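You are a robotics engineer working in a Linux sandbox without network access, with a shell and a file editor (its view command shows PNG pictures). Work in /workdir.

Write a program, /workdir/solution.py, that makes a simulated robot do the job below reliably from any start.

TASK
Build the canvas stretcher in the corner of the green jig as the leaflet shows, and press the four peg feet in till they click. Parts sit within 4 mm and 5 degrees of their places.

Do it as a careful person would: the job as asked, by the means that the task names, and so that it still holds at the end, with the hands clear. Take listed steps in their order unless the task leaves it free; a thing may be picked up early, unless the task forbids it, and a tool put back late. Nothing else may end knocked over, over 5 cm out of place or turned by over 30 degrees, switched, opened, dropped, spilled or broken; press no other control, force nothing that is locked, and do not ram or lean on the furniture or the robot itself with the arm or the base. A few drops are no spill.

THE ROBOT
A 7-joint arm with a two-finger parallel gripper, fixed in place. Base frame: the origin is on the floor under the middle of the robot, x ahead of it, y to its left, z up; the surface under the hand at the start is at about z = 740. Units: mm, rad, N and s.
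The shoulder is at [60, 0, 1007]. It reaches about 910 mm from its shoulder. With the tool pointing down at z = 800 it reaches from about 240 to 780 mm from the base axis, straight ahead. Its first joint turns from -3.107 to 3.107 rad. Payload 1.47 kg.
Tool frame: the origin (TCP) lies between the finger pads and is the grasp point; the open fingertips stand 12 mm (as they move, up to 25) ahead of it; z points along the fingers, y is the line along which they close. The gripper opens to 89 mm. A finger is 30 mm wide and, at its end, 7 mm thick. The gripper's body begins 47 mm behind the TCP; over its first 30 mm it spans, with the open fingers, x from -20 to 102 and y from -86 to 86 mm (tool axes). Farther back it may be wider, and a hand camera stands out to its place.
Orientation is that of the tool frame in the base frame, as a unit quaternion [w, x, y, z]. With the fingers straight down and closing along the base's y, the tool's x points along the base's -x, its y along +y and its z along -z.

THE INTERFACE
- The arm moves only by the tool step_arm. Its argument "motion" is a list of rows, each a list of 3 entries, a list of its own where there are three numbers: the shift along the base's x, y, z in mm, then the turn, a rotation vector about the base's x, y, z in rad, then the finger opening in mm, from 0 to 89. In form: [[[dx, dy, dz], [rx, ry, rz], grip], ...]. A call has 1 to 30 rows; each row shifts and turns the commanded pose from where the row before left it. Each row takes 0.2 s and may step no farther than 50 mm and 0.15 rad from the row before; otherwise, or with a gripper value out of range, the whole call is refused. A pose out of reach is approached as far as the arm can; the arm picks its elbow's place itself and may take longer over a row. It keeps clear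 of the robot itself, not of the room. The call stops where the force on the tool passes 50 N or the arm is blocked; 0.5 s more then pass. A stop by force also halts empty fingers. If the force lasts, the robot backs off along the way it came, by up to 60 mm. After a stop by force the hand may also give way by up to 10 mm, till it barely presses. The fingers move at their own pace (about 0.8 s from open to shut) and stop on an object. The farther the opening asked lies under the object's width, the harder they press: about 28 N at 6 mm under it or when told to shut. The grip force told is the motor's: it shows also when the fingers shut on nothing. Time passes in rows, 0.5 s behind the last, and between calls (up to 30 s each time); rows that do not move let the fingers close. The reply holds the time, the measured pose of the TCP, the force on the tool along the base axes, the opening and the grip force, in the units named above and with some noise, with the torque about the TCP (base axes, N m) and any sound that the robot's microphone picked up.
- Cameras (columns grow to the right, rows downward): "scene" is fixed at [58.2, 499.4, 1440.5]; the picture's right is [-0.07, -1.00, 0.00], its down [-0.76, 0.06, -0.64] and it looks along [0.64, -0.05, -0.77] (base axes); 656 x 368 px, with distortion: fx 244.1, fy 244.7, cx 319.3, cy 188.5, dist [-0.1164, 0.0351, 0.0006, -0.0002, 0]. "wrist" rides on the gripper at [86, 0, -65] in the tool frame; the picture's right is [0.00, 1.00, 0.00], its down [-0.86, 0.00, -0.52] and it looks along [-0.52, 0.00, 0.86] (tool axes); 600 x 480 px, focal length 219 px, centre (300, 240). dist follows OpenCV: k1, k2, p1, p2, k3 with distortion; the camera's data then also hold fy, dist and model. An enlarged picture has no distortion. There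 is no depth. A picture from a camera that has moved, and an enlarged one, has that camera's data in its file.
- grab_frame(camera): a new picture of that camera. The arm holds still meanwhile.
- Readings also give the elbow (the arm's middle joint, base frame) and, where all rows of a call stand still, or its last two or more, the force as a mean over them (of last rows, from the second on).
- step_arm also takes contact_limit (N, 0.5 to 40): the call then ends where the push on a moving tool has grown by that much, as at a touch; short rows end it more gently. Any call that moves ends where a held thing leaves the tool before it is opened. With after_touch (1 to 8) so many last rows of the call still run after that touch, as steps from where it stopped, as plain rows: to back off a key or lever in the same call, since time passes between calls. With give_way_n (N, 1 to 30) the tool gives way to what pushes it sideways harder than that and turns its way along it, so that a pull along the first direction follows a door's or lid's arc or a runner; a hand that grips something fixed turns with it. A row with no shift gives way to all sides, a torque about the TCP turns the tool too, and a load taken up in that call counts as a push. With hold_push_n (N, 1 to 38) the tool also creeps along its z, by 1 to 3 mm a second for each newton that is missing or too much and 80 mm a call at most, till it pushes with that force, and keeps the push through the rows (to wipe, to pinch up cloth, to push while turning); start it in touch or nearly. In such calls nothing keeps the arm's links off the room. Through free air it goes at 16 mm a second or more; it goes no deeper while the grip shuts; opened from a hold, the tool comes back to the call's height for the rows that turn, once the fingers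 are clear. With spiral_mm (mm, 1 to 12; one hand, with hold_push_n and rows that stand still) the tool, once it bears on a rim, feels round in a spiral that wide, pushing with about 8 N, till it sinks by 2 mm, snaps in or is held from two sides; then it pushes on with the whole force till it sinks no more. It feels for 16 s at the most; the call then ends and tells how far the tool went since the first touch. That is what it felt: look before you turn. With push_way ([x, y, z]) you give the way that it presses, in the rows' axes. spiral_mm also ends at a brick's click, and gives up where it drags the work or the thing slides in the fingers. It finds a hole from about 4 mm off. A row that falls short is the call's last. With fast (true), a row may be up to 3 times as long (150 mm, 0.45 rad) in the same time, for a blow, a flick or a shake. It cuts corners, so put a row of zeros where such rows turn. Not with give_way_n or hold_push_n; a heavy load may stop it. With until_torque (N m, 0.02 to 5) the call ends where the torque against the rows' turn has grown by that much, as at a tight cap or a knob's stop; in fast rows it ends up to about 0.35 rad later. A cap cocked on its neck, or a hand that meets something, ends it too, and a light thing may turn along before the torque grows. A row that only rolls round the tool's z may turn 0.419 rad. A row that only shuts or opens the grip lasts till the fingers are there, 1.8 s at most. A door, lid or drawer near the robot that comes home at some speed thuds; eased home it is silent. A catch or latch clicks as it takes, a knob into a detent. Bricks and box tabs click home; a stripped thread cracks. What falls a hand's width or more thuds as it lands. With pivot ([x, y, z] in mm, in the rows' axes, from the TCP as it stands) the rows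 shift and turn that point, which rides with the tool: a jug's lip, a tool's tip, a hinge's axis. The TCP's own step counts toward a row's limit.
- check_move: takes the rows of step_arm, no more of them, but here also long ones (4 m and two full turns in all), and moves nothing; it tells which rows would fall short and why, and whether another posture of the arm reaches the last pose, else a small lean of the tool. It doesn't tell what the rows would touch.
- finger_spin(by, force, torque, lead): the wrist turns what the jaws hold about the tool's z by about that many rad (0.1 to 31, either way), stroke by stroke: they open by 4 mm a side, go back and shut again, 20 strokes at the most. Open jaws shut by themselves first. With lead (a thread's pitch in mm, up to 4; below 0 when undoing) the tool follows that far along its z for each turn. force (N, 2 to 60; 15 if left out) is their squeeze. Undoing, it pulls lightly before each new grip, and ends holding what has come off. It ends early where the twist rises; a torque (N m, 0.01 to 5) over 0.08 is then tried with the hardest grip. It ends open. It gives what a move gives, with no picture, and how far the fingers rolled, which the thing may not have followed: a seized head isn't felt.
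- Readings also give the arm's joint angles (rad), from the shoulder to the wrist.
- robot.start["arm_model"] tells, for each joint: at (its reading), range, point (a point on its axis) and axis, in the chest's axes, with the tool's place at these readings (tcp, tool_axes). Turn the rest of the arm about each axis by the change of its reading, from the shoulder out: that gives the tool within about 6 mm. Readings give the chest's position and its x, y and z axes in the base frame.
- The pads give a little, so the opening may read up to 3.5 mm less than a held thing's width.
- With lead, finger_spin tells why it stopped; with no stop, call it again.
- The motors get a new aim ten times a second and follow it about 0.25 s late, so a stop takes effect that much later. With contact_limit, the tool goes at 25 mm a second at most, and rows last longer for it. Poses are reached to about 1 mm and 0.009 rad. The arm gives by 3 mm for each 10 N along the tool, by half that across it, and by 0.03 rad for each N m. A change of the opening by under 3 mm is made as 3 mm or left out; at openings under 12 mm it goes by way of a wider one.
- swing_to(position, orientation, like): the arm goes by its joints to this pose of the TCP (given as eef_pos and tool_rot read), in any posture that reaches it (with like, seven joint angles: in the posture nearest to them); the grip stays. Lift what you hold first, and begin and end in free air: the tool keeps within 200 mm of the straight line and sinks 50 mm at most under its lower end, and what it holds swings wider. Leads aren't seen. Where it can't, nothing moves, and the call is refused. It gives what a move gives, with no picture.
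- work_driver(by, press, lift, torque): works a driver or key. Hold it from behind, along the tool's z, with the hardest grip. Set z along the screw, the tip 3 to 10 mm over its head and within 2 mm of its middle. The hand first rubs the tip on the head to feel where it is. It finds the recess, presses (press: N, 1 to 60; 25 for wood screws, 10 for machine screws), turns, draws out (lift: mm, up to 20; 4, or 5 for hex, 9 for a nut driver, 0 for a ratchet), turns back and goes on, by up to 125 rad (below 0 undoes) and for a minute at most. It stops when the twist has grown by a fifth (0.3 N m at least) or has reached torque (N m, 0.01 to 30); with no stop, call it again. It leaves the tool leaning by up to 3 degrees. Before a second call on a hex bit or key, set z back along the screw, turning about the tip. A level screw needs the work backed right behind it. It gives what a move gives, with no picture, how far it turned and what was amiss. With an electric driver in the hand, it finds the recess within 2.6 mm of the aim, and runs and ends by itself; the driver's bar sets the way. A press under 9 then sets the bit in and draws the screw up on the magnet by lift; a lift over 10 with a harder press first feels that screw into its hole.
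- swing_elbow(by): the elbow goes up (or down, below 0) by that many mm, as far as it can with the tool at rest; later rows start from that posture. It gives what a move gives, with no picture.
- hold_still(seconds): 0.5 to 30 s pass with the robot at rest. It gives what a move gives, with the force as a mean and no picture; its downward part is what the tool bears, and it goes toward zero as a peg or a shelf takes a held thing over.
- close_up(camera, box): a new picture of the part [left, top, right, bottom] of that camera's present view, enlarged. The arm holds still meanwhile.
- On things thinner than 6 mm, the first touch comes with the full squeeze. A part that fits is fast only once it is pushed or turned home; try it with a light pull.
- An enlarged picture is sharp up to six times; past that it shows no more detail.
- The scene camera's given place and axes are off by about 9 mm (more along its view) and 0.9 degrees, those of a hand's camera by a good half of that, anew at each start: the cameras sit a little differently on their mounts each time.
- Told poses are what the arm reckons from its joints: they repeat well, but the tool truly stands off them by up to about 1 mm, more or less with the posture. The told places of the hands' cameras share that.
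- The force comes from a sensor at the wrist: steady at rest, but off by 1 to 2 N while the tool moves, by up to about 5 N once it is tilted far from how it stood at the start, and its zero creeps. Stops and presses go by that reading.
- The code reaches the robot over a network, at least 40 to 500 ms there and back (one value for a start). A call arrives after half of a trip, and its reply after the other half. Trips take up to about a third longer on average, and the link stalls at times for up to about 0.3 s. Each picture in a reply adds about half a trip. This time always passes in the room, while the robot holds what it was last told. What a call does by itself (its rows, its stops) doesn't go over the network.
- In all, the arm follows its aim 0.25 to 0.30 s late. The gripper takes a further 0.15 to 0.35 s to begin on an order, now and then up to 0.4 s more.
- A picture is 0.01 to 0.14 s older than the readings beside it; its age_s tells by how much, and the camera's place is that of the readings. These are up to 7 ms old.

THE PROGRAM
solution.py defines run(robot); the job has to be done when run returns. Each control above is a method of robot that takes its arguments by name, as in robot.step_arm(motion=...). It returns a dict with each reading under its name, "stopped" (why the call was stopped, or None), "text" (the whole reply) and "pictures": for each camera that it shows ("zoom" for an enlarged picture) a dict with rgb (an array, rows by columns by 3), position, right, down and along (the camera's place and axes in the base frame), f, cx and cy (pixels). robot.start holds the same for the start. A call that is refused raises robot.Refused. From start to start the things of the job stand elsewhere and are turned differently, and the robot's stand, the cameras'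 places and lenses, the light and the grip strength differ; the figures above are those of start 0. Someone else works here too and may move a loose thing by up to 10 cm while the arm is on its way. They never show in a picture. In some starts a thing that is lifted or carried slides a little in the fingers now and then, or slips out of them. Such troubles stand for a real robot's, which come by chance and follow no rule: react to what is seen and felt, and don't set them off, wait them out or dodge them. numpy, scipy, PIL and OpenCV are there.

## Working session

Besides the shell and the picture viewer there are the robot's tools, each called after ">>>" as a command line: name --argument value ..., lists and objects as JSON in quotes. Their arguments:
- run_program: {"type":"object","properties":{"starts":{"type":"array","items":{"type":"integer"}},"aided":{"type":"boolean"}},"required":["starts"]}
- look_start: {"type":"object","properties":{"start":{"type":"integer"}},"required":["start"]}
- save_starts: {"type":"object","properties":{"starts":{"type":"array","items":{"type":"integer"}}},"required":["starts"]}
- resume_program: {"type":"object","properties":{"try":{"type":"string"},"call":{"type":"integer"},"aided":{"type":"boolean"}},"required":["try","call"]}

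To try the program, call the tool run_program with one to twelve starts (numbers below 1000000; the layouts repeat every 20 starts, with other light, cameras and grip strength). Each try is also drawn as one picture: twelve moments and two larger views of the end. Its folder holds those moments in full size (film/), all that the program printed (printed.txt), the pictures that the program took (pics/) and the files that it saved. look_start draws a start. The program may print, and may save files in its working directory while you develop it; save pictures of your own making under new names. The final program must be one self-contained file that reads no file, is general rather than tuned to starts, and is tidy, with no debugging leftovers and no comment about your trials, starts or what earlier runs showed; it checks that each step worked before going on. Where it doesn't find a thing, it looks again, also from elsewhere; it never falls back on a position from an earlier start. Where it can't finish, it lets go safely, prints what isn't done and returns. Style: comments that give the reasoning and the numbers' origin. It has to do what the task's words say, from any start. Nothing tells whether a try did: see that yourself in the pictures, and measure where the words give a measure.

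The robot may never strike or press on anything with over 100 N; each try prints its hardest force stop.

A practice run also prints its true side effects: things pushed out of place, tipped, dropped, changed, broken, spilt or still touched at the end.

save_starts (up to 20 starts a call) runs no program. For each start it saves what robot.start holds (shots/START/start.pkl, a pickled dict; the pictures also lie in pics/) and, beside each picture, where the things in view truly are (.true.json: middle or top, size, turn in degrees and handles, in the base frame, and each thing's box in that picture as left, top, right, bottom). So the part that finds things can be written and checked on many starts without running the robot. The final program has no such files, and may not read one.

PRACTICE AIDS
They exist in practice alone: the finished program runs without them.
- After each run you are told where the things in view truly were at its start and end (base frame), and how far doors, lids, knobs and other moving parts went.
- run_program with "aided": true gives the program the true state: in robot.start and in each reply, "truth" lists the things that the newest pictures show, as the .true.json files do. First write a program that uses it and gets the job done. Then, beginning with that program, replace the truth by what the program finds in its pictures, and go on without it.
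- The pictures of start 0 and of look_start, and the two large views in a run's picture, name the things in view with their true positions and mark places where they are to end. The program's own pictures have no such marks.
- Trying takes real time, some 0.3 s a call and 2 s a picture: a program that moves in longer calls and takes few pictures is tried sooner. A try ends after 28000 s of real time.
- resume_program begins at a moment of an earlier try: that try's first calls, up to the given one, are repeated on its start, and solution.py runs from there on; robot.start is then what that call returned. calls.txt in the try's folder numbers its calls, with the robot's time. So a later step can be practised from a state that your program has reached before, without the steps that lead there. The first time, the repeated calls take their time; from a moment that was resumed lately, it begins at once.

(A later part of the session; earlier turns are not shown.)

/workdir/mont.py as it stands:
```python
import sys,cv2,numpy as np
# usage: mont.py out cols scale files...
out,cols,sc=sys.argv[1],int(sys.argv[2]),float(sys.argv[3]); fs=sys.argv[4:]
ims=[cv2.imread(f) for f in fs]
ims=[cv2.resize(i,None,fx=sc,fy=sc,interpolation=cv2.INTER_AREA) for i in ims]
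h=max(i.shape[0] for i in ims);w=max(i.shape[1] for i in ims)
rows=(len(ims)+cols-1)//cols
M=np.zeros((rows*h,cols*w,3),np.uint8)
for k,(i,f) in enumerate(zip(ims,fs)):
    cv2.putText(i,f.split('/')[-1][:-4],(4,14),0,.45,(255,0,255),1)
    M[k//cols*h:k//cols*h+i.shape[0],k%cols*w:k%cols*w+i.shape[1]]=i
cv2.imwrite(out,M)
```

```bash
cd /workdir; mkdir -p parts
cat > parts/explore_lib.py <<'E'
import numpy as np, cv2, pickle
from scipy.spatial.transform import Rotation as Rot
def Rq(q): return Rot.from_quat([q[1],q[2],q[3],q[0]]).as_matrix()
def qR(R):
    q=Rot.from_matrix(R).as_quat(); return [float(q[3]),float(q[0]),float(q[1]),float(q[2])]
def tool(yaw,tilt=0.0):
    D=np.array([[-1,0,0],[0,1,0],[0,0,-1.]])
    return Rot.from_euler('z',yaw).as_matrix()@Rot.from_euler('y',-tilt).as_matrix()@D
class Kin:
    def __init__(s,start):
        m=start['arm_model']; s.at=np.array(m['at']); s.rng=np.array(m['range'])
        c=np.array(start['chest position'])
        s.pt=np.array(m['point'])+c; s.ax=np.array(m['axis']); s.ax/=np.linalg.norm(s.ax,axis=1)[:,None]
        s.tcp=np.array(m['tcp'])+c; s.R=np.array(m['tool_axes']).T
    def fk(s,q):
        R=np.eye(3);t=np.zeros(3);P=[];A=[]
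        for i in range(7):
            P.append(R@s.pt[i]+t);A.append(R@s.ax[i])
            r=cv2.Rodrigues(s.ax[i]*(q[i]-s.at[i]))[0]
            t=t+R@(s.pt[i]-r@s.pt[i]);R=R@r
        return R@s.tcp+t,R@s.R,np.array(P),np.array(A)
    def ik(s,p,R,q0,n=100):
        q=np.array(q0,float)
        for _ in range(n):
            pp,RR,P,A=s.fk(q)
            e=np.r_[(p-pp)/300,cv2.Rodrigues(R@RR.T)[0].ravel()]
            if np.abs(e).max()<1e-3: return q
            J=np.vstack([np.cross(A,pp-P).T/300,A.T]); J[:,2]*=.2
            d=J.T@np.linalg.solve(J@J.T+1e-3*np.eye(6),e); d[2]*=.2
            q=np.clip(q+d*min(1,.4/np.abs(d).max()),s.rng[:,0]+.05,s.rng[:,1]-.05)
        return None
    def best(s,p,R):
        az=np.arctan2(p[1],p[0]-60);out=[]
        for j5 in (0,-1.2,1.2,2.6,-2.6):
          for j7 in (-2,0,2):
            q=s.ik(p,R,[az,0.3,0,1.6,j5,1.2 if abs(j5)<2 else -.5,j7])
            if q is not None: out.append((abs(q[2])+max(0,abs(q[6])-2.4)*3+.2*abs(q[4]),q))
        return min(out,key=lambda x:x[0])[1] if out else None
def short(r):
    return ' | '.join(l for l in r['text'].split('\n') if not l.startswith(('chest','elbow')))
class A:
    def __init__(s,robot):
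        s.r=robot; s.last=robot.start; s.g=89 if robot.start['grip_force']<3 else 0
        s.k=Kin(robot.start) if 'arm_model' in robot.start else None
    def pose(s): return np.array(s.last['eef_pos']),Rq(s.last['tool_rot'])
    def move(s,p,R=None,g=None,step=45,tail=0,**k):
        if g is not None: s.g=g
        p0,R0=s.pose()
        if R is None: R=R0
        d=np.array(p)-p0; w=Rot.from_matrix(R@R0.T).as_rotvec()
        n=int(max(1,np.ceil(np.linalg.norm(d)/step),np.ceil(np.linalg.norm(w)/.14)))
        s.last=s.r.step_arm(motion=[[list(d/n),list(w/n),s.g]]*n+[[[0,0,0],[0,0,0],s.g]]*tail,**k)
        print('move',np.round(p,1),short(s.last))
    def grip(s,g):
        s.g=g; s.last=s.r.step_arm(motion=[[[0,0,0],[0,0,0],g]]); print('grip',g,short(s.last))
    def swing(s,p,R):
        q=s.k.best(np.array(p),R); print('want',None if q is None else q.round(2))
        try:
            s.last=s.r.swing_to(position=[float(x) for x in p],orientation=qR(R),**({} if q is None else {'like':[float(x) for x in q]}))
            print('swing',np.round(p,1),short(s.last))
        except s.r.Refused as e: print('REFUSED',e)
    def look(s,target,yaw,tilt,dist,boxes,swing=False,full=True):
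        R=tool(yaw,tilt)
        al=R@np.array([-.517,0,.856]); 
        p=np.array(target)-al*dist-R@np.array([86,0,-65])
        if swing: s.swing(p+[0,0,60],R)
        s.move(p,R,tail=2)
        if full: s.r.grab_frame(camera='wrist')
        for b in boxes: s.r.close_up(camera='wrist',box=b)
E
cat parts/explore_lib.py > solution.py; cat >> solution.py <<'E'
def run(robot):
    a=A(robot)
    J=np.array([455,-40,0.]); u=np.array([0,-1,0]); v=np.array([1,0,0])
    P=lambda x,y,z: J+u*x+v*y+np.array([0,0,z])
    r=np.radians
    a.look(P(-226,4,755),r(90),r(15),230,[[150,120,450,360],[250,200,350,280],[350,200,450,280],[150,200,250,280]],swing=True)
    print(robot.check_move(motion=[[[0,0,0],[0,0,-2.0],89],[[500,0,0],[0,0,0],89]]))
    a.look(P(-290,0,755),r(90),r(-25),230,[[150,120,450,360],[200,200,300,280],[330,200,430,280]])
    a.look(P(-290,0,755),r(-90),r(15),250,[[150,120,450,360],[200,200,300,280],[330,200,430,280]],swing=True)
    a.look(P(-290,-100,755),r(20),r(15),180,[[150,120,450,360],[250,200,350,280]],swing=True)
    a.look(P(-100,100,755),r(90),r(-10),200,[[200,160,400,320]],swing=True)
    a.look(P(-100,100,755),r(-90),r(-25),200,[[200,160,400,320]],swing=True)
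    a.look(P(0,0,755),r(-90),r(-25),280,[])
    a.look(P(0,0,755),r(180),r(-25),280,[],swing=True)
E
```

```text
(no output)
```

>>> run_program --starts '[14]'

```text
start 14: the program ran to its end; ended at 51 s after 37 calls; force stops 0; side effects: none; picture: runs/005_start14/film.png
truly, at the start (base frame, mm): long bar middle [455.0, 314.0, 755.0], turned -180.0 degrees; long bar middle [459.0, 186.0, 755.0], turned -180.0 degrees; cross brace middle [435.0, 250.0, 755.0], turned -180.0 degrees; short bar middle [390.0, -238.0, 755.0], turned -170.0 degrees; short bar middle [452.0, -330.0, 755.0], turned -180.0 degrees; peg foot middle [309.0, -420.0, 749.0], turned -139.0 degrees; peg foot middle [295.0, -356.0, 749.0], turned -51.0 degrees; peg foot middle [626.0, -337.0, 749.0], turned 154.0 degrees; peg foot middle [602.0, -453.0, 749.0], turned 134.0 degrees; corner jig middle [455.0, -40.0, 754.0], turned -90.0 degrees; stretcher leaflet middle [731.0, -39.0, 873.0], turned -84.0 degrees; long bar board middle [455.0, 250.0, 743.0], turned -90.0 degrees
truly, at the end (base frame, mm): long bar middle [455.0, 314.0, 755.0], turned -180.0 degrees; long bar middle [459.0, 186.0, 755.0], turned -180.0 degrees; cross brace middle [435.0, 250.0, 755.0], turned -180.0 degrees; short bar middle [390.0, -238.0, 755.0], turned -170.0 degrees; short bar middle [452.0, -330.0, 755.0], turned -180.0 degrees; peg foot middle [309.0, -420.0, 749.0], turned -139.0 degrees; peg foot middle [295.0, -356.0, 749.0], turned -51.0 degrees; peg foot middle [626.0, -337.0, 749.0], turned 154.0 degrees; corner jig middle [455.0, -40.0, 754.0], turned -90.0 degrees; stretcher leaflet middle [731.0, -39.0, 873.0], turned -84.0 degrees; long bar board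 middle [455.0, 250.0, 743.0], turned -90.0 degrees; short bar board middle [455.0, -330.0, 749.0], turned -90.0 degrees
e tool's z of: [6.283, -0.698]
want [ 0.19  0.16  0.    1.97 -0.2   1.05  1.87]
swing [555.   61.3 922.6] time: 32.8 | eef_pos: [555.5, 61.1, 922.8] | tool_rot: [-0.062, -0.704, 0.705, -0.062] | wrist_force: [0.2, 0.5, -0.1] | wrist_torque: [-0.08, 0.02, 0.01] | width: 88.8 | grip_force: 0.0 | joint angles: [0.237, 0.164, -0.047, 1.972, -0.19, 1.047, 1.861]
move [555.   61.3 862.6] time: 34.4 | eef_pos: [554.7, 61.6, 862.3] | tool_rot: [0.062, 0.705, -0.704, 0.062] | wrist_force: [-0.1, 0.2, 0.0] | mean force: [0.39, 0.29, -0.25] | wrist_torque: [-0.03, -0.02, 0.01] | width: 88.8 | grip_force: 0.0 | joint angles: [0.236, 0.246, -0.051, 2.049, -0.208, 0.89, 1.89] | joints allow a turn about the tool's z of: [1.222, -5.061]
want [-0.11  0.17 -0.    2.01  0.5   1.07 -1.95]
swing [555.   30.9 918.6] time: 40.6 | eef_pos: [555.1, 31.3, 918.5] | tool_rot: [-0.155, 0.692, 0.689, 0.151] | wrist_force: [0.2, 0.2, -0.4] | wrist_torque: [-0.01, 0.03, 0.01] | width: 88.8 | grip_force: 0.1 | joint angles: [-0.182, 0.176, 0.073, 2.005, 0.483, 1.07, -1.934]
move [555.   30.9 858.6] time: 42.2 | eef_pos: [555.0, 30.1, 858.9] | tool_rot: [-0.152, 0.69, 0.691, 0.157] | wrist_force: [0.0, 0.2, -0.2] | mean force: [0.3, 0.16, -0.55] | wrist_torque: [-0.02, 0.01, 0.01] | width: 88.8 | grip_force: 0.1 | joint angles: [-0.11, 0.26, 0.007, 2.072, 0.555, 0.929, -2.04] | joints allow a turn about the tool's z of: [5.236, -1.047]
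move [455.  -60.6 938.1] time: 44.9 | eef_pos: [454.8, -60.3, 938.2] | tool_rot: [-0.153, 0.69, 0.691, 0.152] | wrist_force: [0.3, 0.4, -0.1] | mean force: [-0.32, 0.07, 0.01] | wrist_torque: [-0.04, 0.05, 0.02] | width: 88.8 | grip_force: 0.1 | joint angles: [-0.244, -0.089, -0.119, 2.243, 0.428, 1.185, -2.138] | joints allow a turn about the tool's z of: [5.236, -0.873]
want [-0.13 -0.66 -0.    2.68  0.08  0.68 -0.18]
swing [434.4 -40.  998.1] time: 48.6 | eef_pos: [434.7, -39.6, 997.9] | tool_rot: [0.0, 0.976, 0.002, 0.216] | wrist_force: [0.4, -0.1, 0.1] | wrist_torque: [0.01, 0.07, 0.01] | width: 88.8 | grip_force: 0.1 | joint angles: [-0.122, -0.656, -0.007, 2.683, 0.082, 0.684, -0.183]
move [434.4 -40.  938.1] time: 50.2 | eef_pos: [434.0, -40.4, 937.8] | tool_rot: [0.0, 0.976, -0.002, 0.216] | wrist_force: [0.1, 0.3, 0.1] | mean force: [0.21, 0.2, -0.13] | wrist_torque: [-0.04, 0.03, -0.02] | width: 88.8 | grip_force: 0.1 | joint angles: [-0.11, -0.565, -0.01, 2.808, 0.096, 0.468, -0.194] | joints allow a turn about the tool's z of: [2.793, -3.665]
```

```bash
cd /workdir; D=$(ls -d runs/* | tail -1); cut -c1-700 $D/printed.txt | sed 's/wrist_force.*joint angles/J/'; python3 mont.py tmp/a.png 3 1 $(ls $D/pics/*.png | sed -n '3,14p')
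```

```text
want [ 0.17 -0.17  0.    2.35  0.32  0.94  1.56]
swing [459.  120.1 933.9] time: 5.5 | eef_pos: [458.6, 120.1, 934.0] | tool_rot: [-0.09, 0.701, -0.701, -0.092] | J: [0.206, -0.168, -0.03, 2.346, 0.311, 0.942, 1.566]
move [459.  120.1 873.9] time: 7.1 | eef_pos: [459.6, 120.2, 873.4] | tool_rot: [-0.093, 0.701, -0.7, -0.092] | J: [0.215, -0.065, -0.026, 2.428, 0.375, 0.763, 1.487] | joints allow a turn about the tool's z of: [1.571, -4.538]
{'stopped': None, 'text': 'would fall short: row 2 (row 2: joint 7 at its end (1 is at the shoulder); short by 342.0 mm and 0.0 rad; no clear posture reaches the last pose from here)', 'would fall short': 'row 2 (row 2: joint 7 at its end (1 is at the shoulder); short by 342.0 mm and 0.0 rad; no clear posture reaches the last pose from here)', 'pictures': {}}
move [455.  275.9 888.4] time: 11.4 | eef_pos: [455.1, 275.4, 888.9] | tool_rot: [-0.15, -0.69, 0.692, -0.153] | J: [0.552, 0.351, 0.23, 1.819, -0.398, 1.316, 2.519] | joints allow a turn about the tool's z of: [0.524, -5.934]
want [ 0.77  0.31  0.01  1.68 -0.19  1.34 -0.73]
swing [455.  330.3 947.7] time: 17.7 | eef_pos: [455.0, 330.7, 947.5] | tool_rot: [0.091, 0.701, 0.701, -0.092] | J: [0.71, 0.312, 0.079, 1.681, -0.209, 1.342, -0.716]
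move [455.  330.3 887.7] time: 19.5 | eef_pos: [454.9, 330.1, 887.8] | tool_rot: [0.095, 0.701, 0.7, -0.092] | J: [0.759, 0.367, 0.019, 1.777, -0.213, 1.192, -0.693] | joints allow a turn about the tool's z of: [4.538, -2.443]
want [ 0.83 -0.44 -0.06  2.75 -0.23  0.61 -2.54]
swing [326.9 239.8 899.2] time: 24.2 | eef_pos: [326.4, 239.6, 899.2] | tool_rot: [0.129, -0.171, 0.977, 0.023] | J: [0.843, -0.447, -0.073, 2.752, -0.244, 0.609, -2.531]
move [326.9 239.8 839.2] time: 25.8 | eef_pos: [327.0, 240.1, 839.1] | tool_rot: [0.128, -0.175, 0.976, 0.022] | J: [0.799, -0.265, -0.061, 2.815, -0.321, 0.368, -2.47] | joints allow a turn about the tool's z of: [6.283, -0.698]
want [ 0.19  0.16  0.    1.97 -0.2   1.05  1.87]
swing [555.   61.3 922.6] time: 32.8 | eef_pos: [555.5, 61.1, 922.8] | tool_rot: [-0.062, -0.704, 0.705, -0.062] | J: [0.237, 0.164, -0.047, 1.972, -0.19, 1.047, 1.861]
move [555.   61.3 862.6] time: 34.4 | eef_pos: [554.7, 61.6, 862.3] | tool_rot: [0.062, 0.705, -0.704, 0.062] | J: [0.236, 0.246, -0.051, 2.049, -0.208, 0.89, 1.89] | joints allow a turn about the tool's z of: [1.222, -5.061]
want [-0.11  0.17 -0.    2.01  0.5   1.07 -1.95]
swing [555.   30.9 918.6] time: 40.6 | eef_pos: [555.1, 31.3, 918.5] | tool_rot: [-0.155, 0.692, 0.689, 0.151] | J: [-0.182, 0.176, 0.073, 2.005, 0.483, 1.07, -1.934]
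move [555.   30.9 858.6] time: 42.2 | eef_pos: [555.0, 30.1, 858.9] | tool_rot: [-0.152, 0.69, 0.691, 0.157] | J: [-0.11, 0.26, 0.007, 2.072, 0.555, 0.929, -2.04] | joints allow a turn about the tool's z of: [5.236, -1.047]
move [455.  -60.6 938.1] time: 44.9 | eef_pos: [454.8, -60.3, 938.2] | tool_rot: [-0.153, 0.69, 0.691, 0.152] | J: [-0.244, -0.089, -0.119, 2.243, 0.428, 1.185, -2.138] | joints allow a turn about the tool's z of: [5.236, -0.873]
want [-0.13 -0.66 -0.    2.68  0.08  0.68 -0.18]
swing [434.4 -40.  998.1] time: 48.6 | eef_pos: [434.7, -39.6, 997.9] | tool_rot: [0.0, 0.976, 0.002, 0.216] | J: [-0.122, -0.656, -0.007, 2.683, 0.082, 0.684, -0.183]
move [434.4 -40.  938.1] time: 50.2 | eef_pos: [434.0, -40.4, 937.8] | tool_rot: [0.0, 0.976, -0.002, 0.216] | J: [-0.11, -0.565, -0.01, 2.808, 0.096, 0.468, -0.194] | joints allow a turn about the tool's z of: [2.793, -3.665]
```

View /workdir/tmp/a.png

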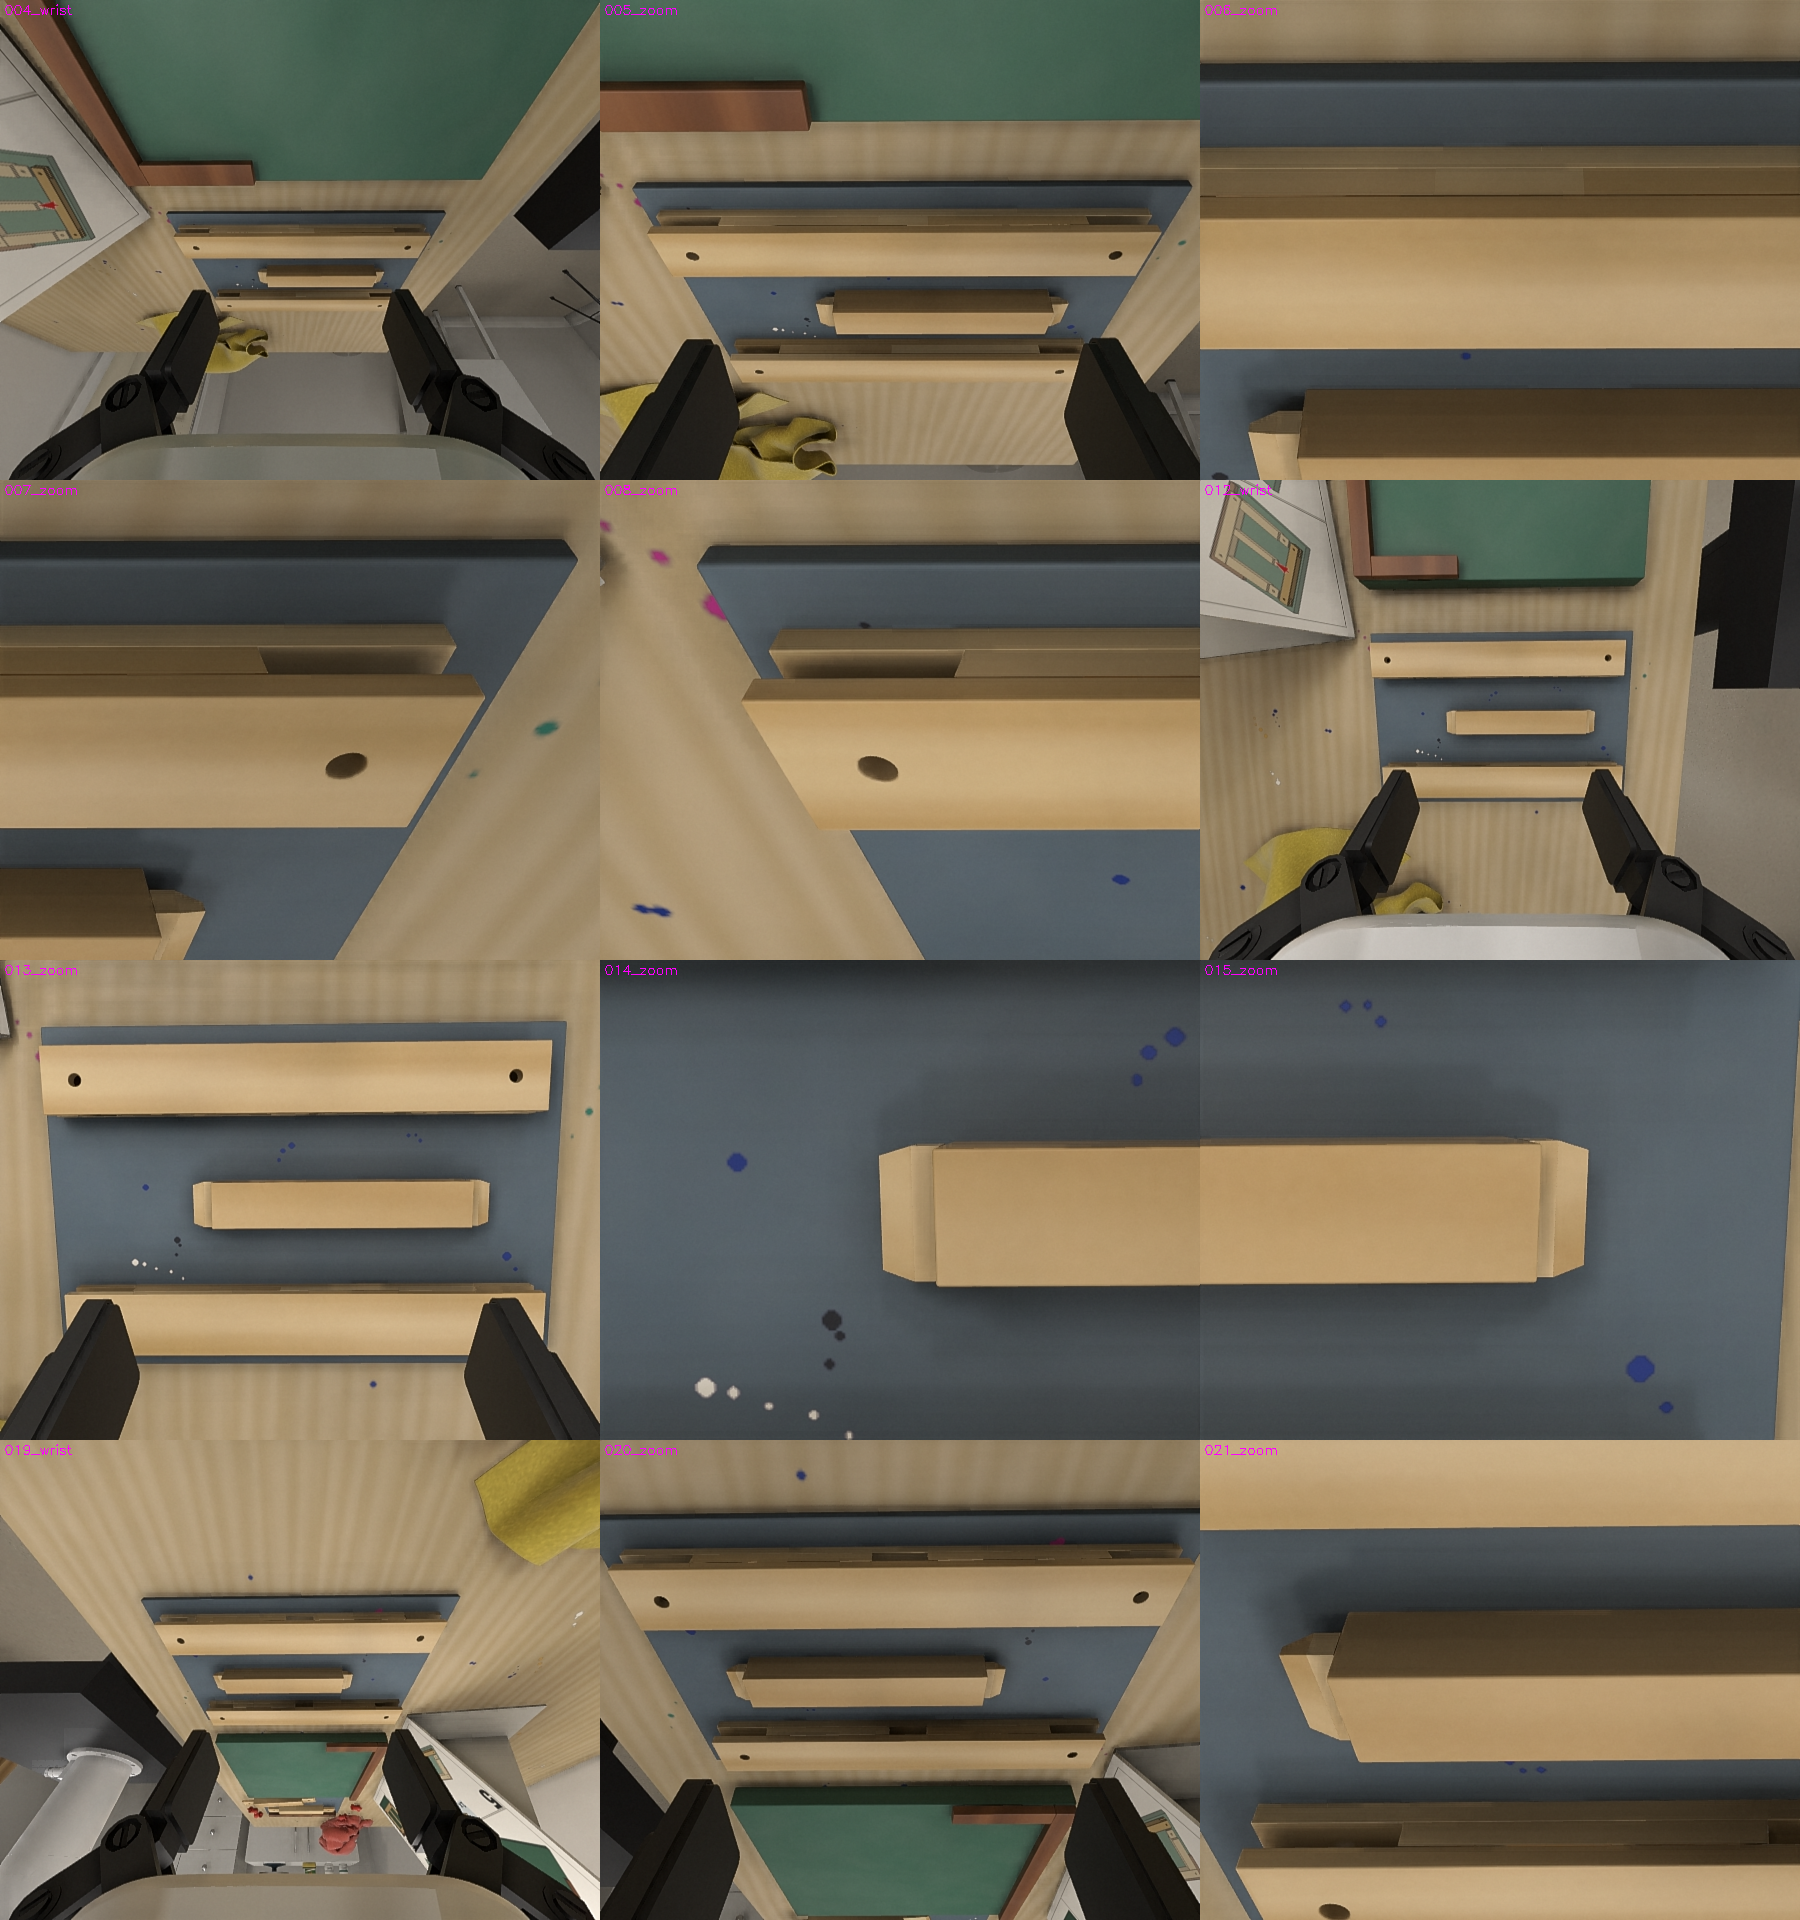

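```bash
cd /workdir; D=runs/005_start14; python3 mont.py tmp/a.png 3 1 $(ls $D/pics/*.png | sed -n '15,30p')
```

```text
(no output)
```

View /workdir/tmp/a.png

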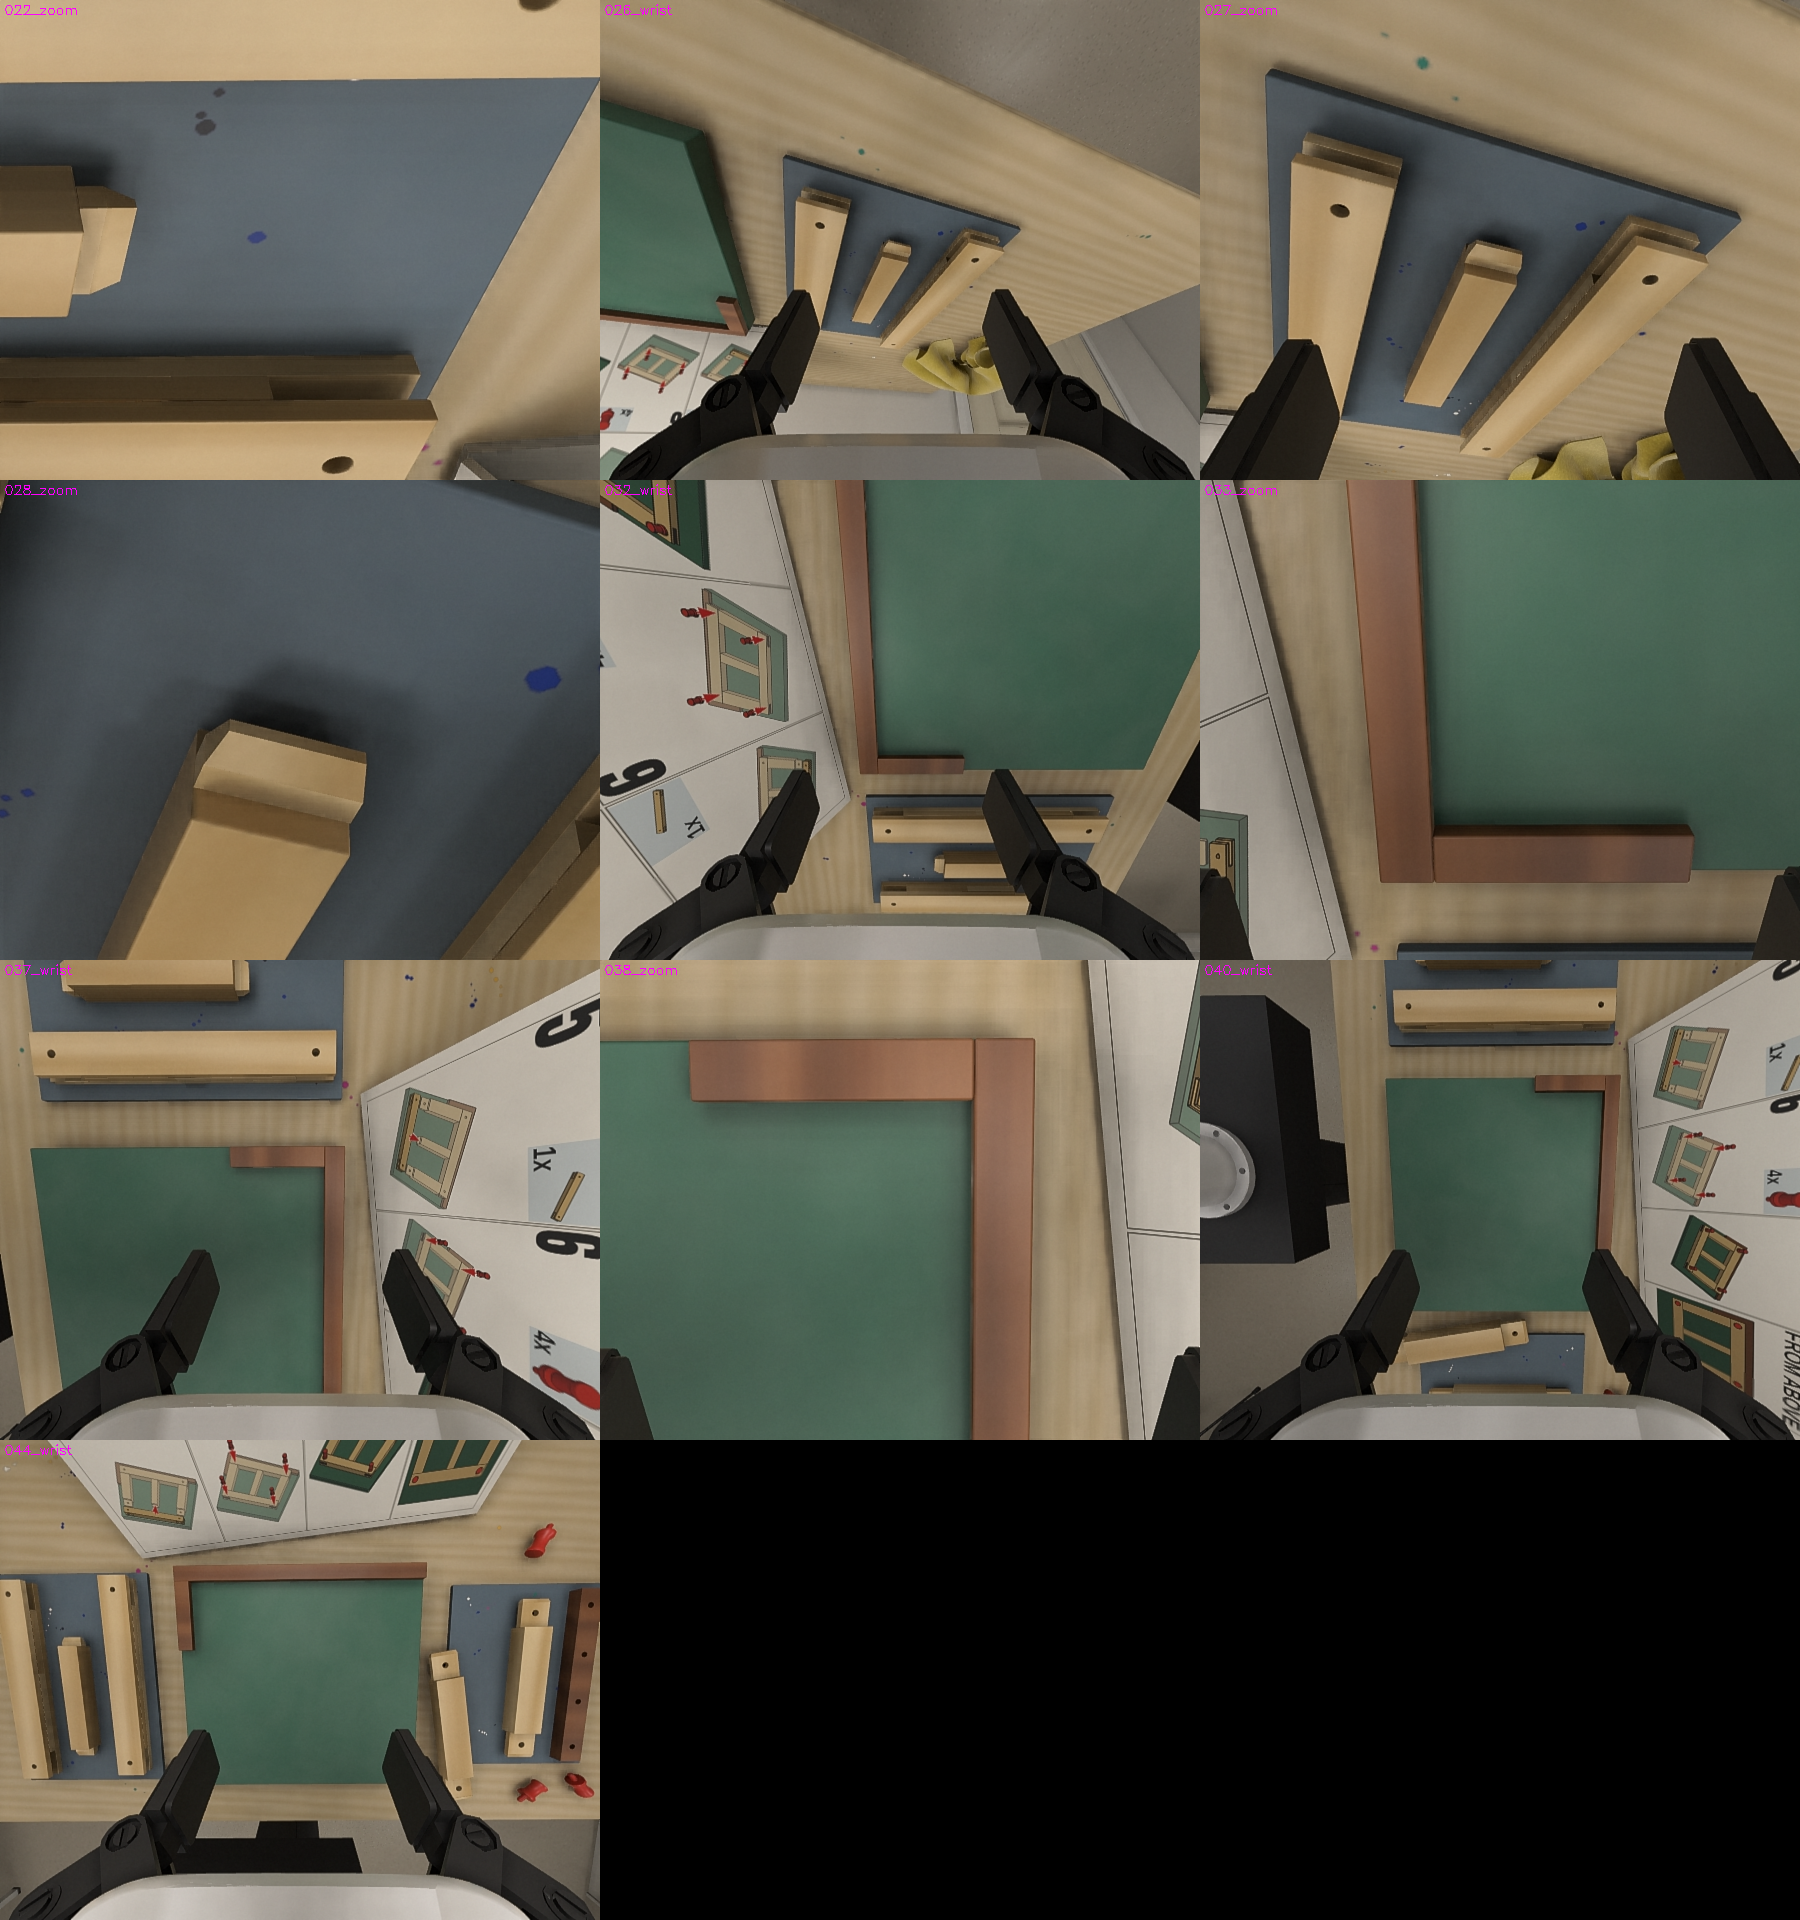

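```bash
cd /workdir; cat parts/explore_lib.py > solution.py; cat >> solution.py <<'E'
def run(robot):
    a=A(robot)
    r=np.radians
    sc=robot.start['pictures']['scene']
    def shot(half=75):
        p,R=a.pose(); q=p-R[:,2]*90-sc['position']
        x=sc['cx']+sc['f']*(q@sc['right'])/(q@sc['along']);y=sc['cy']+sc['f']*(q@sc['down'])/(q@sc['along'])
        x=np.clip(x,half*1.78,656-half*1.78); y=np.clip(y,half,368-half)
        robot.close_up(camera='scene',box=[int(x-half*1.78),int(y-half),int(x+half*1.78),int(y+half)])
    al=sc['along']; C=np.array(sc['position'])
    # tool z perpendicular to the line of sight
    T=np.array([400,100,900.])
    los=T-C; los/=np.linalg.norm(los)
    z=np.array([0,0,-1.]); z-=los*(z@los); z/=np.linalg.norm(z)
    for k,y in enumerate([los,np.cross(z,los),-np.cross(z,los)]):
        R=np.c_[np.cross(y,z),y,z]
        a.swing(T+z*90,R)
        for g in ([89] if k==0 else [89,40,22] if k==1 else [22]):
            a.grip(g); a.move(T+z*90,R,tail=2); shot()
    a.swing([455,-40,850],tool(r(90)))
    for g in (89,60,44,34,24,19,0):
        a.grip(g); a.move([455,-40,792 if g<70 else 780],tool(r(90)))
        a.move([455,-40,765],step=1.5,contact_limit=4)
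        a.last=robot.hold_still(seconds=.5); print(short(a.last))
        a.move([455,-40,800])
    robot.grab_frame(camera='wrist')
    a.move([455,-40,900])
E
```

```text
(no output)
```

>>> run_program --starts '[14]'

```text
start 14: the program ran to its end; ended at 83 s after 56 calls; force stops 0; side effects: none; picture: runs/006_start14/film.png
truly, at the start (base frame, mm): long bar middle [455.0, 314.0, 755.0], turned -180.0 degrees; long bar middle [459.0, 186.0, 755.0], turned -180.0 degrees; cross brace middle [435.0, 250.0, 755.0], turned -180.0 degrees; short bar middle [390.0, -238.0, 755.0], turned -170.0 degrees; short bar middle [452.0, -330.0, 755.0], turned -180.0 degrees; peg foot middle [309.0, -420.0, 749.0], turned -139.0 degrees; peg foot middle [295.0, -356.0, 749.0], turned -51.0 degrees; peg foot middle [626.0, -337.0, 749.0], turned 154.0 degrees; peg foot middle [602.0, -453.0, 749.0], turned 134.0 degrees; corner jig middle [455.0, -40.0, 754.0], turned -90.0 degrees; stretcher leaflet middle [731.0, -39.0, 873.0], turned -84.0 degrees; long bar board middle [455.0, 250.0, 743.0], turned -90.0 degrees
truly, at the end (base frame, mm): long bar middle [455.0, 314.0, 755.0], turned -180.0 degrees; long bar middle [459.0, 186.0, 755.0], turned -180.0 degrees; cross brace middle [435.0, 250.0, 755.0], turned -180.0 degrees; short bar middle [390.0, -238.0, 755.0], turned -170.0 degrees; short bar middle [452.0, -330.0, 755.0], turned -180.0 degrees; peg foot middle [309.0, -420.0, 749.0], turned -139.0 degrees; peg foot middle [295.0, -356.0, 749.0], turned -51.0 degrees; corner jig middle [455.0, -40.0, 754.0], turned -90.0 degrees; stretcher leaflet middle [731.0, -39.0, 873.0], turned -84.0 degrees; long bar board middle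 [455.0, 250.0, 743.0], turned -90.0 degrees; short bar board middle [455.0, -330.0, 749.0], turned -90.0 degrees
.113, -0.161, 2.517, 0.047, 0.511, 1.435]
move [455 -40 800] time: 73.8 | eef_pos: [454.1, -40.1, 799.9] | tool_rot: [0.003, -0.706, 0.708, 0.001] | wrist_force: [0.4, 0.2, 0.0] | wrist_torque: [-0.02, 0.07, 0.0] | width: 18.9 | grip_force: 0.0 | joint angles: [0.065, 0.068, -0.166, 2.515, 0.03, 0.557, 1.447] | joints allow a turn about the tool's z of: [1.571, -4.538]
grip 0 time: 75.4 | eef_pos: [454.2, -40.0, 799.9] | tool_rot: [0.003, -0.706, 0.708, 0.001] | wrist_force: [0.3, 0.4, -0.1] | mean force: [0.24, 0.28, -0.06] | wrist_torque: [-0.05, 0.06, -0.01] | width: 0.0 | grip_force: 22.6 | joint angles: [0.065, 0.068, -0.166, 2.515, 0.031, 0.557, 1.447] | joints allow a turn about the tool's z of: [1.571, -4.538]
move [455 -40 792] time: 76.4 | eef_pos: [454.9, -39.9, 791.8] | tool_rot: [-0.001, -0.706, 0.708, 0.001] | wrist_force: [0.1, 0.2, 0.0] | wrist_torque: [-0.02, 0.02, 0.01] | width: 0.0 | grip_force: 22.6 | joint angles: [0.066, 0.098, -0.164, 2.51, 0.03, 0.539, 1.45] | joints allow a turn about the tool's z of: [1.571, -4.538]
move [455 -40 765] time: 78.7 | eef_pos: [455.1, -39.9, 784.6] | tool_rot: [-0.001, -0.706, 0.708, 0.001] | wrist_force: [-0.5, 0.2, 1.2] | wrist_torque: [-0.05, 0.02, 0.01] | width: 0.0 | grip_force: 22.8 | joint angles: [0.065, 0.119, -0.162, 2.512, 0.038, 0.517, 1.445] | joints allow a turn about the tool's z of: [1.571, -4.538] | stopped in row 8: the force on the tool changed by as much as was asked; the commanded pose now lies on the row's line, as far along as the tool got
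time: 79.9 | eef_pos: [455.2, -39.9, 784.6] | tool_rot: [-0.001, -0.706, 0.708, 0.001] | wrist_force: [0.0, 0.2, -0.1] | mean force: [0.04, 0.27, -0.01] | wrist_torque: [-0.03, 0.01, 0.01] | width: 0.0 | grip_force: 22.5 | joint angles: [0.065, 0.119, -0.162, 2.512, 0.038, 0.517, 1.445]
move [455 -40 800] time: 80.9 | eef_pos: [454.9, -39.9, 799.5] | tool_rot: [-0.001, -0.707, 0.708, 0.001] | wrist_force: [0.2, 0.3, -0.1] | wrist_torque: [-0.05, 0.04, 0.01] | width: 0.0 | grip_force: 22.8 | joint angles: [0.068, 0.073, -0.166, 2.508, 0.023, 0.564, 1.456] | joints allow a turn about the tool's z of: [1.571, -4.538]
move [455 -40 900] time: 82.7 | eef_pos: [454.5, -40.1, 900.5] | tool_rot: [-0.001, -0.707, 0.708, 0.001] | wrist_force: [0.1, 0.2, -0.1] | wrist_torque: [-0.03, 0.02, 0.01] | width: 0.0 | grip_force: 23.2 | joint angles: [0.063, -0.155, -0.161, 2.41, -0.033, 0.887, 1.497] | joints allow a turn about the tool's z of: [1.571, -5.236]
```

```bash
cd /workdir; D=$(ls -d runs/* | tail -1); cut -c1-330 $D/printed.txt | sed 's/| joint angles.*//; s/| tool_rot[^|]*//; s/| wrist_torque[^|]*//' | grep -v '^grip'; python3 mont.py tmp/a.png 2 1.4 $(ls $D/pics/*.png | sed -n '3,14p')
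```

```text
want [ 0.09  0.05 -0.01  2.5   0.81  1.05 -0.91]
swing [375.7 154.6 832.7] time: 2.7 | eef_pos: [375.6, 154.2, 832.9] | wrist_force: [0.4, -0.1, -0.1] | width: 88.8 | grip_force: 0.2 
move [375.7 154.6 832.7] time: 5.1 | eef_pos: [375.8, 154.3, 832.0] | wrist_force: [0.4, 0.1, -0.2] | mean force: [0.39, 0.07, -0.24] | width: 88.8 | grip_force: 0.0 
want [ 0.09  0.05 -0.    2.5   0.81  1.05  0.66]
swing [375.7 154.6 832.7] time: 8.3 | eef_pos: [375.9, 154.6, 832.3] | wrist_force: [0.3, 0.1, -0.5] | width: 88.8 | grip_force: 0.0 
move [375.7 154.6 832.7] time: 10.7 | eef_pos: [375.8, 154.3, 833.5] | wrist_force: [0.5, 0.2, -0.3] | mean force: [0.41, 0.23, -0.25] | width: 88.8 | grip_force: 0.1 
move [375.7 154.6 832.7] time: 14.3 | eef_pos: [375.5, 154.5, 832.3] | wrist_force: [0.3, 0.0, -0.3] | mean force: [0.28, 0.1, -0.32] | width: 39.7 | grip_force: 0.0 
move [375.7 154.6 832.7] time: 17.4 | eef_pos: [375.6, 154.6, 832.4] | wrist_force: [0.5, 0.3, -0.2] | mean force: [0.45, 0.23, -0.34] | width: 21.6 | grip_force: 0.0 
want [ 0.09  0.05 -0.01  2.5   0.81  1.05 -2.49]
swing [375.7 154.6 832.7] time: 22.4 | eef_pos: [375.3, 154.5, 832.7] | wrist_force: [0.4, 0.2, -0.1] | width: 21.6 | grip_force: 0.1 
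move [375.7 154.6 832.7] time: 24.8 | eef_pos: [375.4, 154.5, 832.7] | wrist_force: [0.4, 0.1, -0.2] | mean force: [0.27, 0.29, -0.21] | width: 21.6 | grip_force: 0.1 
want [-0.1  -0.05  0.    2.47 -0.    0.72  1.47]
swing [455 -40 850] time: 30.9 | eef_pos: [454.8, -40.4, 849.8] | wrist_force: [0.0, 0.1, -0.1] | width: 21.6 | grip_force: 0.0 
move [455 -40 780] time: 33.8 | eef_pos: [455.3, -39.6, 779.9] | wrist_force: [0.0, 0.3, 0.1] | width: 88.8 | grip_force: 0.0 
move [455 -40 765] time: 36.2 | eef_pos: [455.5, -39.5, 772.5] | wrist_force: [-0.5, 0.2, 1.4] | width: 88.8 | grip_force: 0.0 
time: 37.5 | eef_pos: [455.6, -39.5, 772.5] | wrist_force: [-0.2, 0.0, 0.8] | mean force: [-0.17, 0.18, 0.93] | width: 88.8 | grip_force: 0.1 
move [455 -40 800] time: 38.5 | eef_pos: [454.3, -40.0, 800.0] | wrist_force: [0.0, 0.2, -0.1] | width: 88.8 | grip_force: 0.0 
move [455 -40 792] time: 40.9 | eef_pos: [455.1, -40.2, 791.4] | wrist_force: [0.2, 0.2, -0.1] | width: 59.9 | grip_force: 0.0 
move [455 -40 765] time: 43.7 | eef_pos: [455.7, -40.3, 781.3] | wrist_force: [0.5, -0.1, 0.0] | width: 59.9 | grip_force: 0.5 
time: 45.0 | eef_pos: [455.7, -40.3, 781.3] | wrist_force: [0.4, -0.1, 0.2] | mean force: [0.42, -0.07, 0.09] | width: 59.9 | grip_force: 0.0 
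move [455 -40 800] time: 46.0 | eef_pos: [454.9, -40.0, 800.1] | wrist_force: [0.2, 0.1, 0.0] | width: 59.9 | grip_force: 0.0 
move [455 -40 792] time: 48.4 | eef_pos: [454.5, -40.0, 792.3] | wrist_force: [0.3, 0.1, 0.1] | width: 44.0 | grip_force: 0.0 
move [455 -40 765] time: 50.9 | eef_pos: [455.3, -39.9, 784.0] | wrist_force: [0.2, 0.2, 0.3] | width: 44.0 | grip_force: 0.0 
time: 52.1 | eef_pos: [455.4, -39.9, 784.0] | wrist_force: [0.1, 0.1, 0.3] | mean force: [0.1, 0.26, 0.36] | width: 44.0 | grip_force: 0.1 
move [455 -40 800] time: 53.1 | eef_pos: [453.8, -39.9, 799.7] | wrist_force: [0.0, 0.2, 0.0] | width: 44.0 | grip_force: 0.0 
move [455 -40 792] time: 55.5 | eef_pos: [455.5, -39.9, 792.0] | wrist_force: [0.2, 0.2, -0.1] | width: 34.0 | grip_force: 0.0 
move [455 -40 765] time: 57.9 | eef_pos: [455.5, -40.0, 785.0] | wrist_force: [-0.1, 0.1, 0.5] | width: 34.0 | grip_force: 0.2 
time: 59.1 | eef_pos: [455.6, -39.9, 785.0] | wrist_force: [0.1, 0.3, 0.0] | mean force: [0.09, 0.17, 0.11] | width: 34.0 | grip_force: 0.0 
move [455 -40 800] time: 60.1 | eef_pos: [455.2, -40.5, 800.1] | wrist_force: [0.2, 0.0, 0.2] | width: 34.0 | grip_force: 0.1 
move [455 -40 792] time: 62.5 | eef_pos: [454.7, -39.8, 791.5] | wrist_force: [0.1, 0.1, -0.3] | width: 24.0 | grip_force: 0.0 
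move [455 -40 765] time: 64.7 | eef_pos: [454.8, -39.6, 785.4] | wrist_force: [0.1, 0.2, -0.1] | width: 24.0 | grip_force: 0.1 
time: 66.0 | eef_pos: [454.9, -39.6, 785.4] | wrist_force: [0.2, 0.3, 0.0] | mean force: [0.06, 0.26, 0.07] | width: 24.0 | grip_force: 0.0 
move [455 -40 800] time: 67.0 | eef_pos: [454.9, -40.7, 799.9] | wrist_force: [0.2, 0.1, 0.0] | width: 24.0 | grip_force: 0.0 
move [455 -40 792] time: 69.3 | eef_pos: [454.8, -39.5, 791.8] | wrist_force: [0.7, 0.3, 0.0] | width: 18.9 | grip_force: 0.0 
move [455 -40 765] time: 71.5 | eef_pos: [455.2, -39.5, 785.4] | wrist_force: [0.2, 0.4, 0.6] | width: 18.9 | grip_force: 0.2 
time: 72.8 | eef_pos: [455.3, -39.5, 785.5] | wrist_force: [0.3, 0.1, 0.1] | mean force: [0.42, 0.23, 0.11] | width: 18.9 | grip_force: 0.1 
move [455 -40 800] time: 73.8 | eef_pos: [454.1, -40.1, 799.9] | wrist_force: [0.4, 0.2, 0.0] | width: 18.9 | grip_force: 0.0 
move [455 -40 792] time: 76.4 | eef_pos: [454.9, -39.9, 791.8] | wrist_force: [0.1, 0.2, 0.0] | width: 0.0 | grip_force: 22.6 
move [455 -40 765] time: 78.7 | eef_pos: [455.1, -39.9, 784.6] | wrist_force: [-0.5, 0.2, 1.2] | width: 0.0 | grip_force: 22.8 
time: 79.9 | eef_pos: [455.2, -39.9, 784.6] | wrist_force: [0.0, 0.2, -0.1] | mean force: [0.04, 0.27, -0.01] | width: 0.0 | grip_force: 22.5 
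move [455 -40 800] time: 80.9 | eef_pos: [454.9, -39.9, 799.5] | wrist_force: [0.2, 0.3, -0.1] | width: 0.0 | grip_force: 22.8 
move [455 -40 900] time: 82.7 | eef_pos: [454.5, -40.1, 900.5] | wrist_force: [0.1, 0.2, -0.1] | width: 0.0 | grip_force: 23.2 
```

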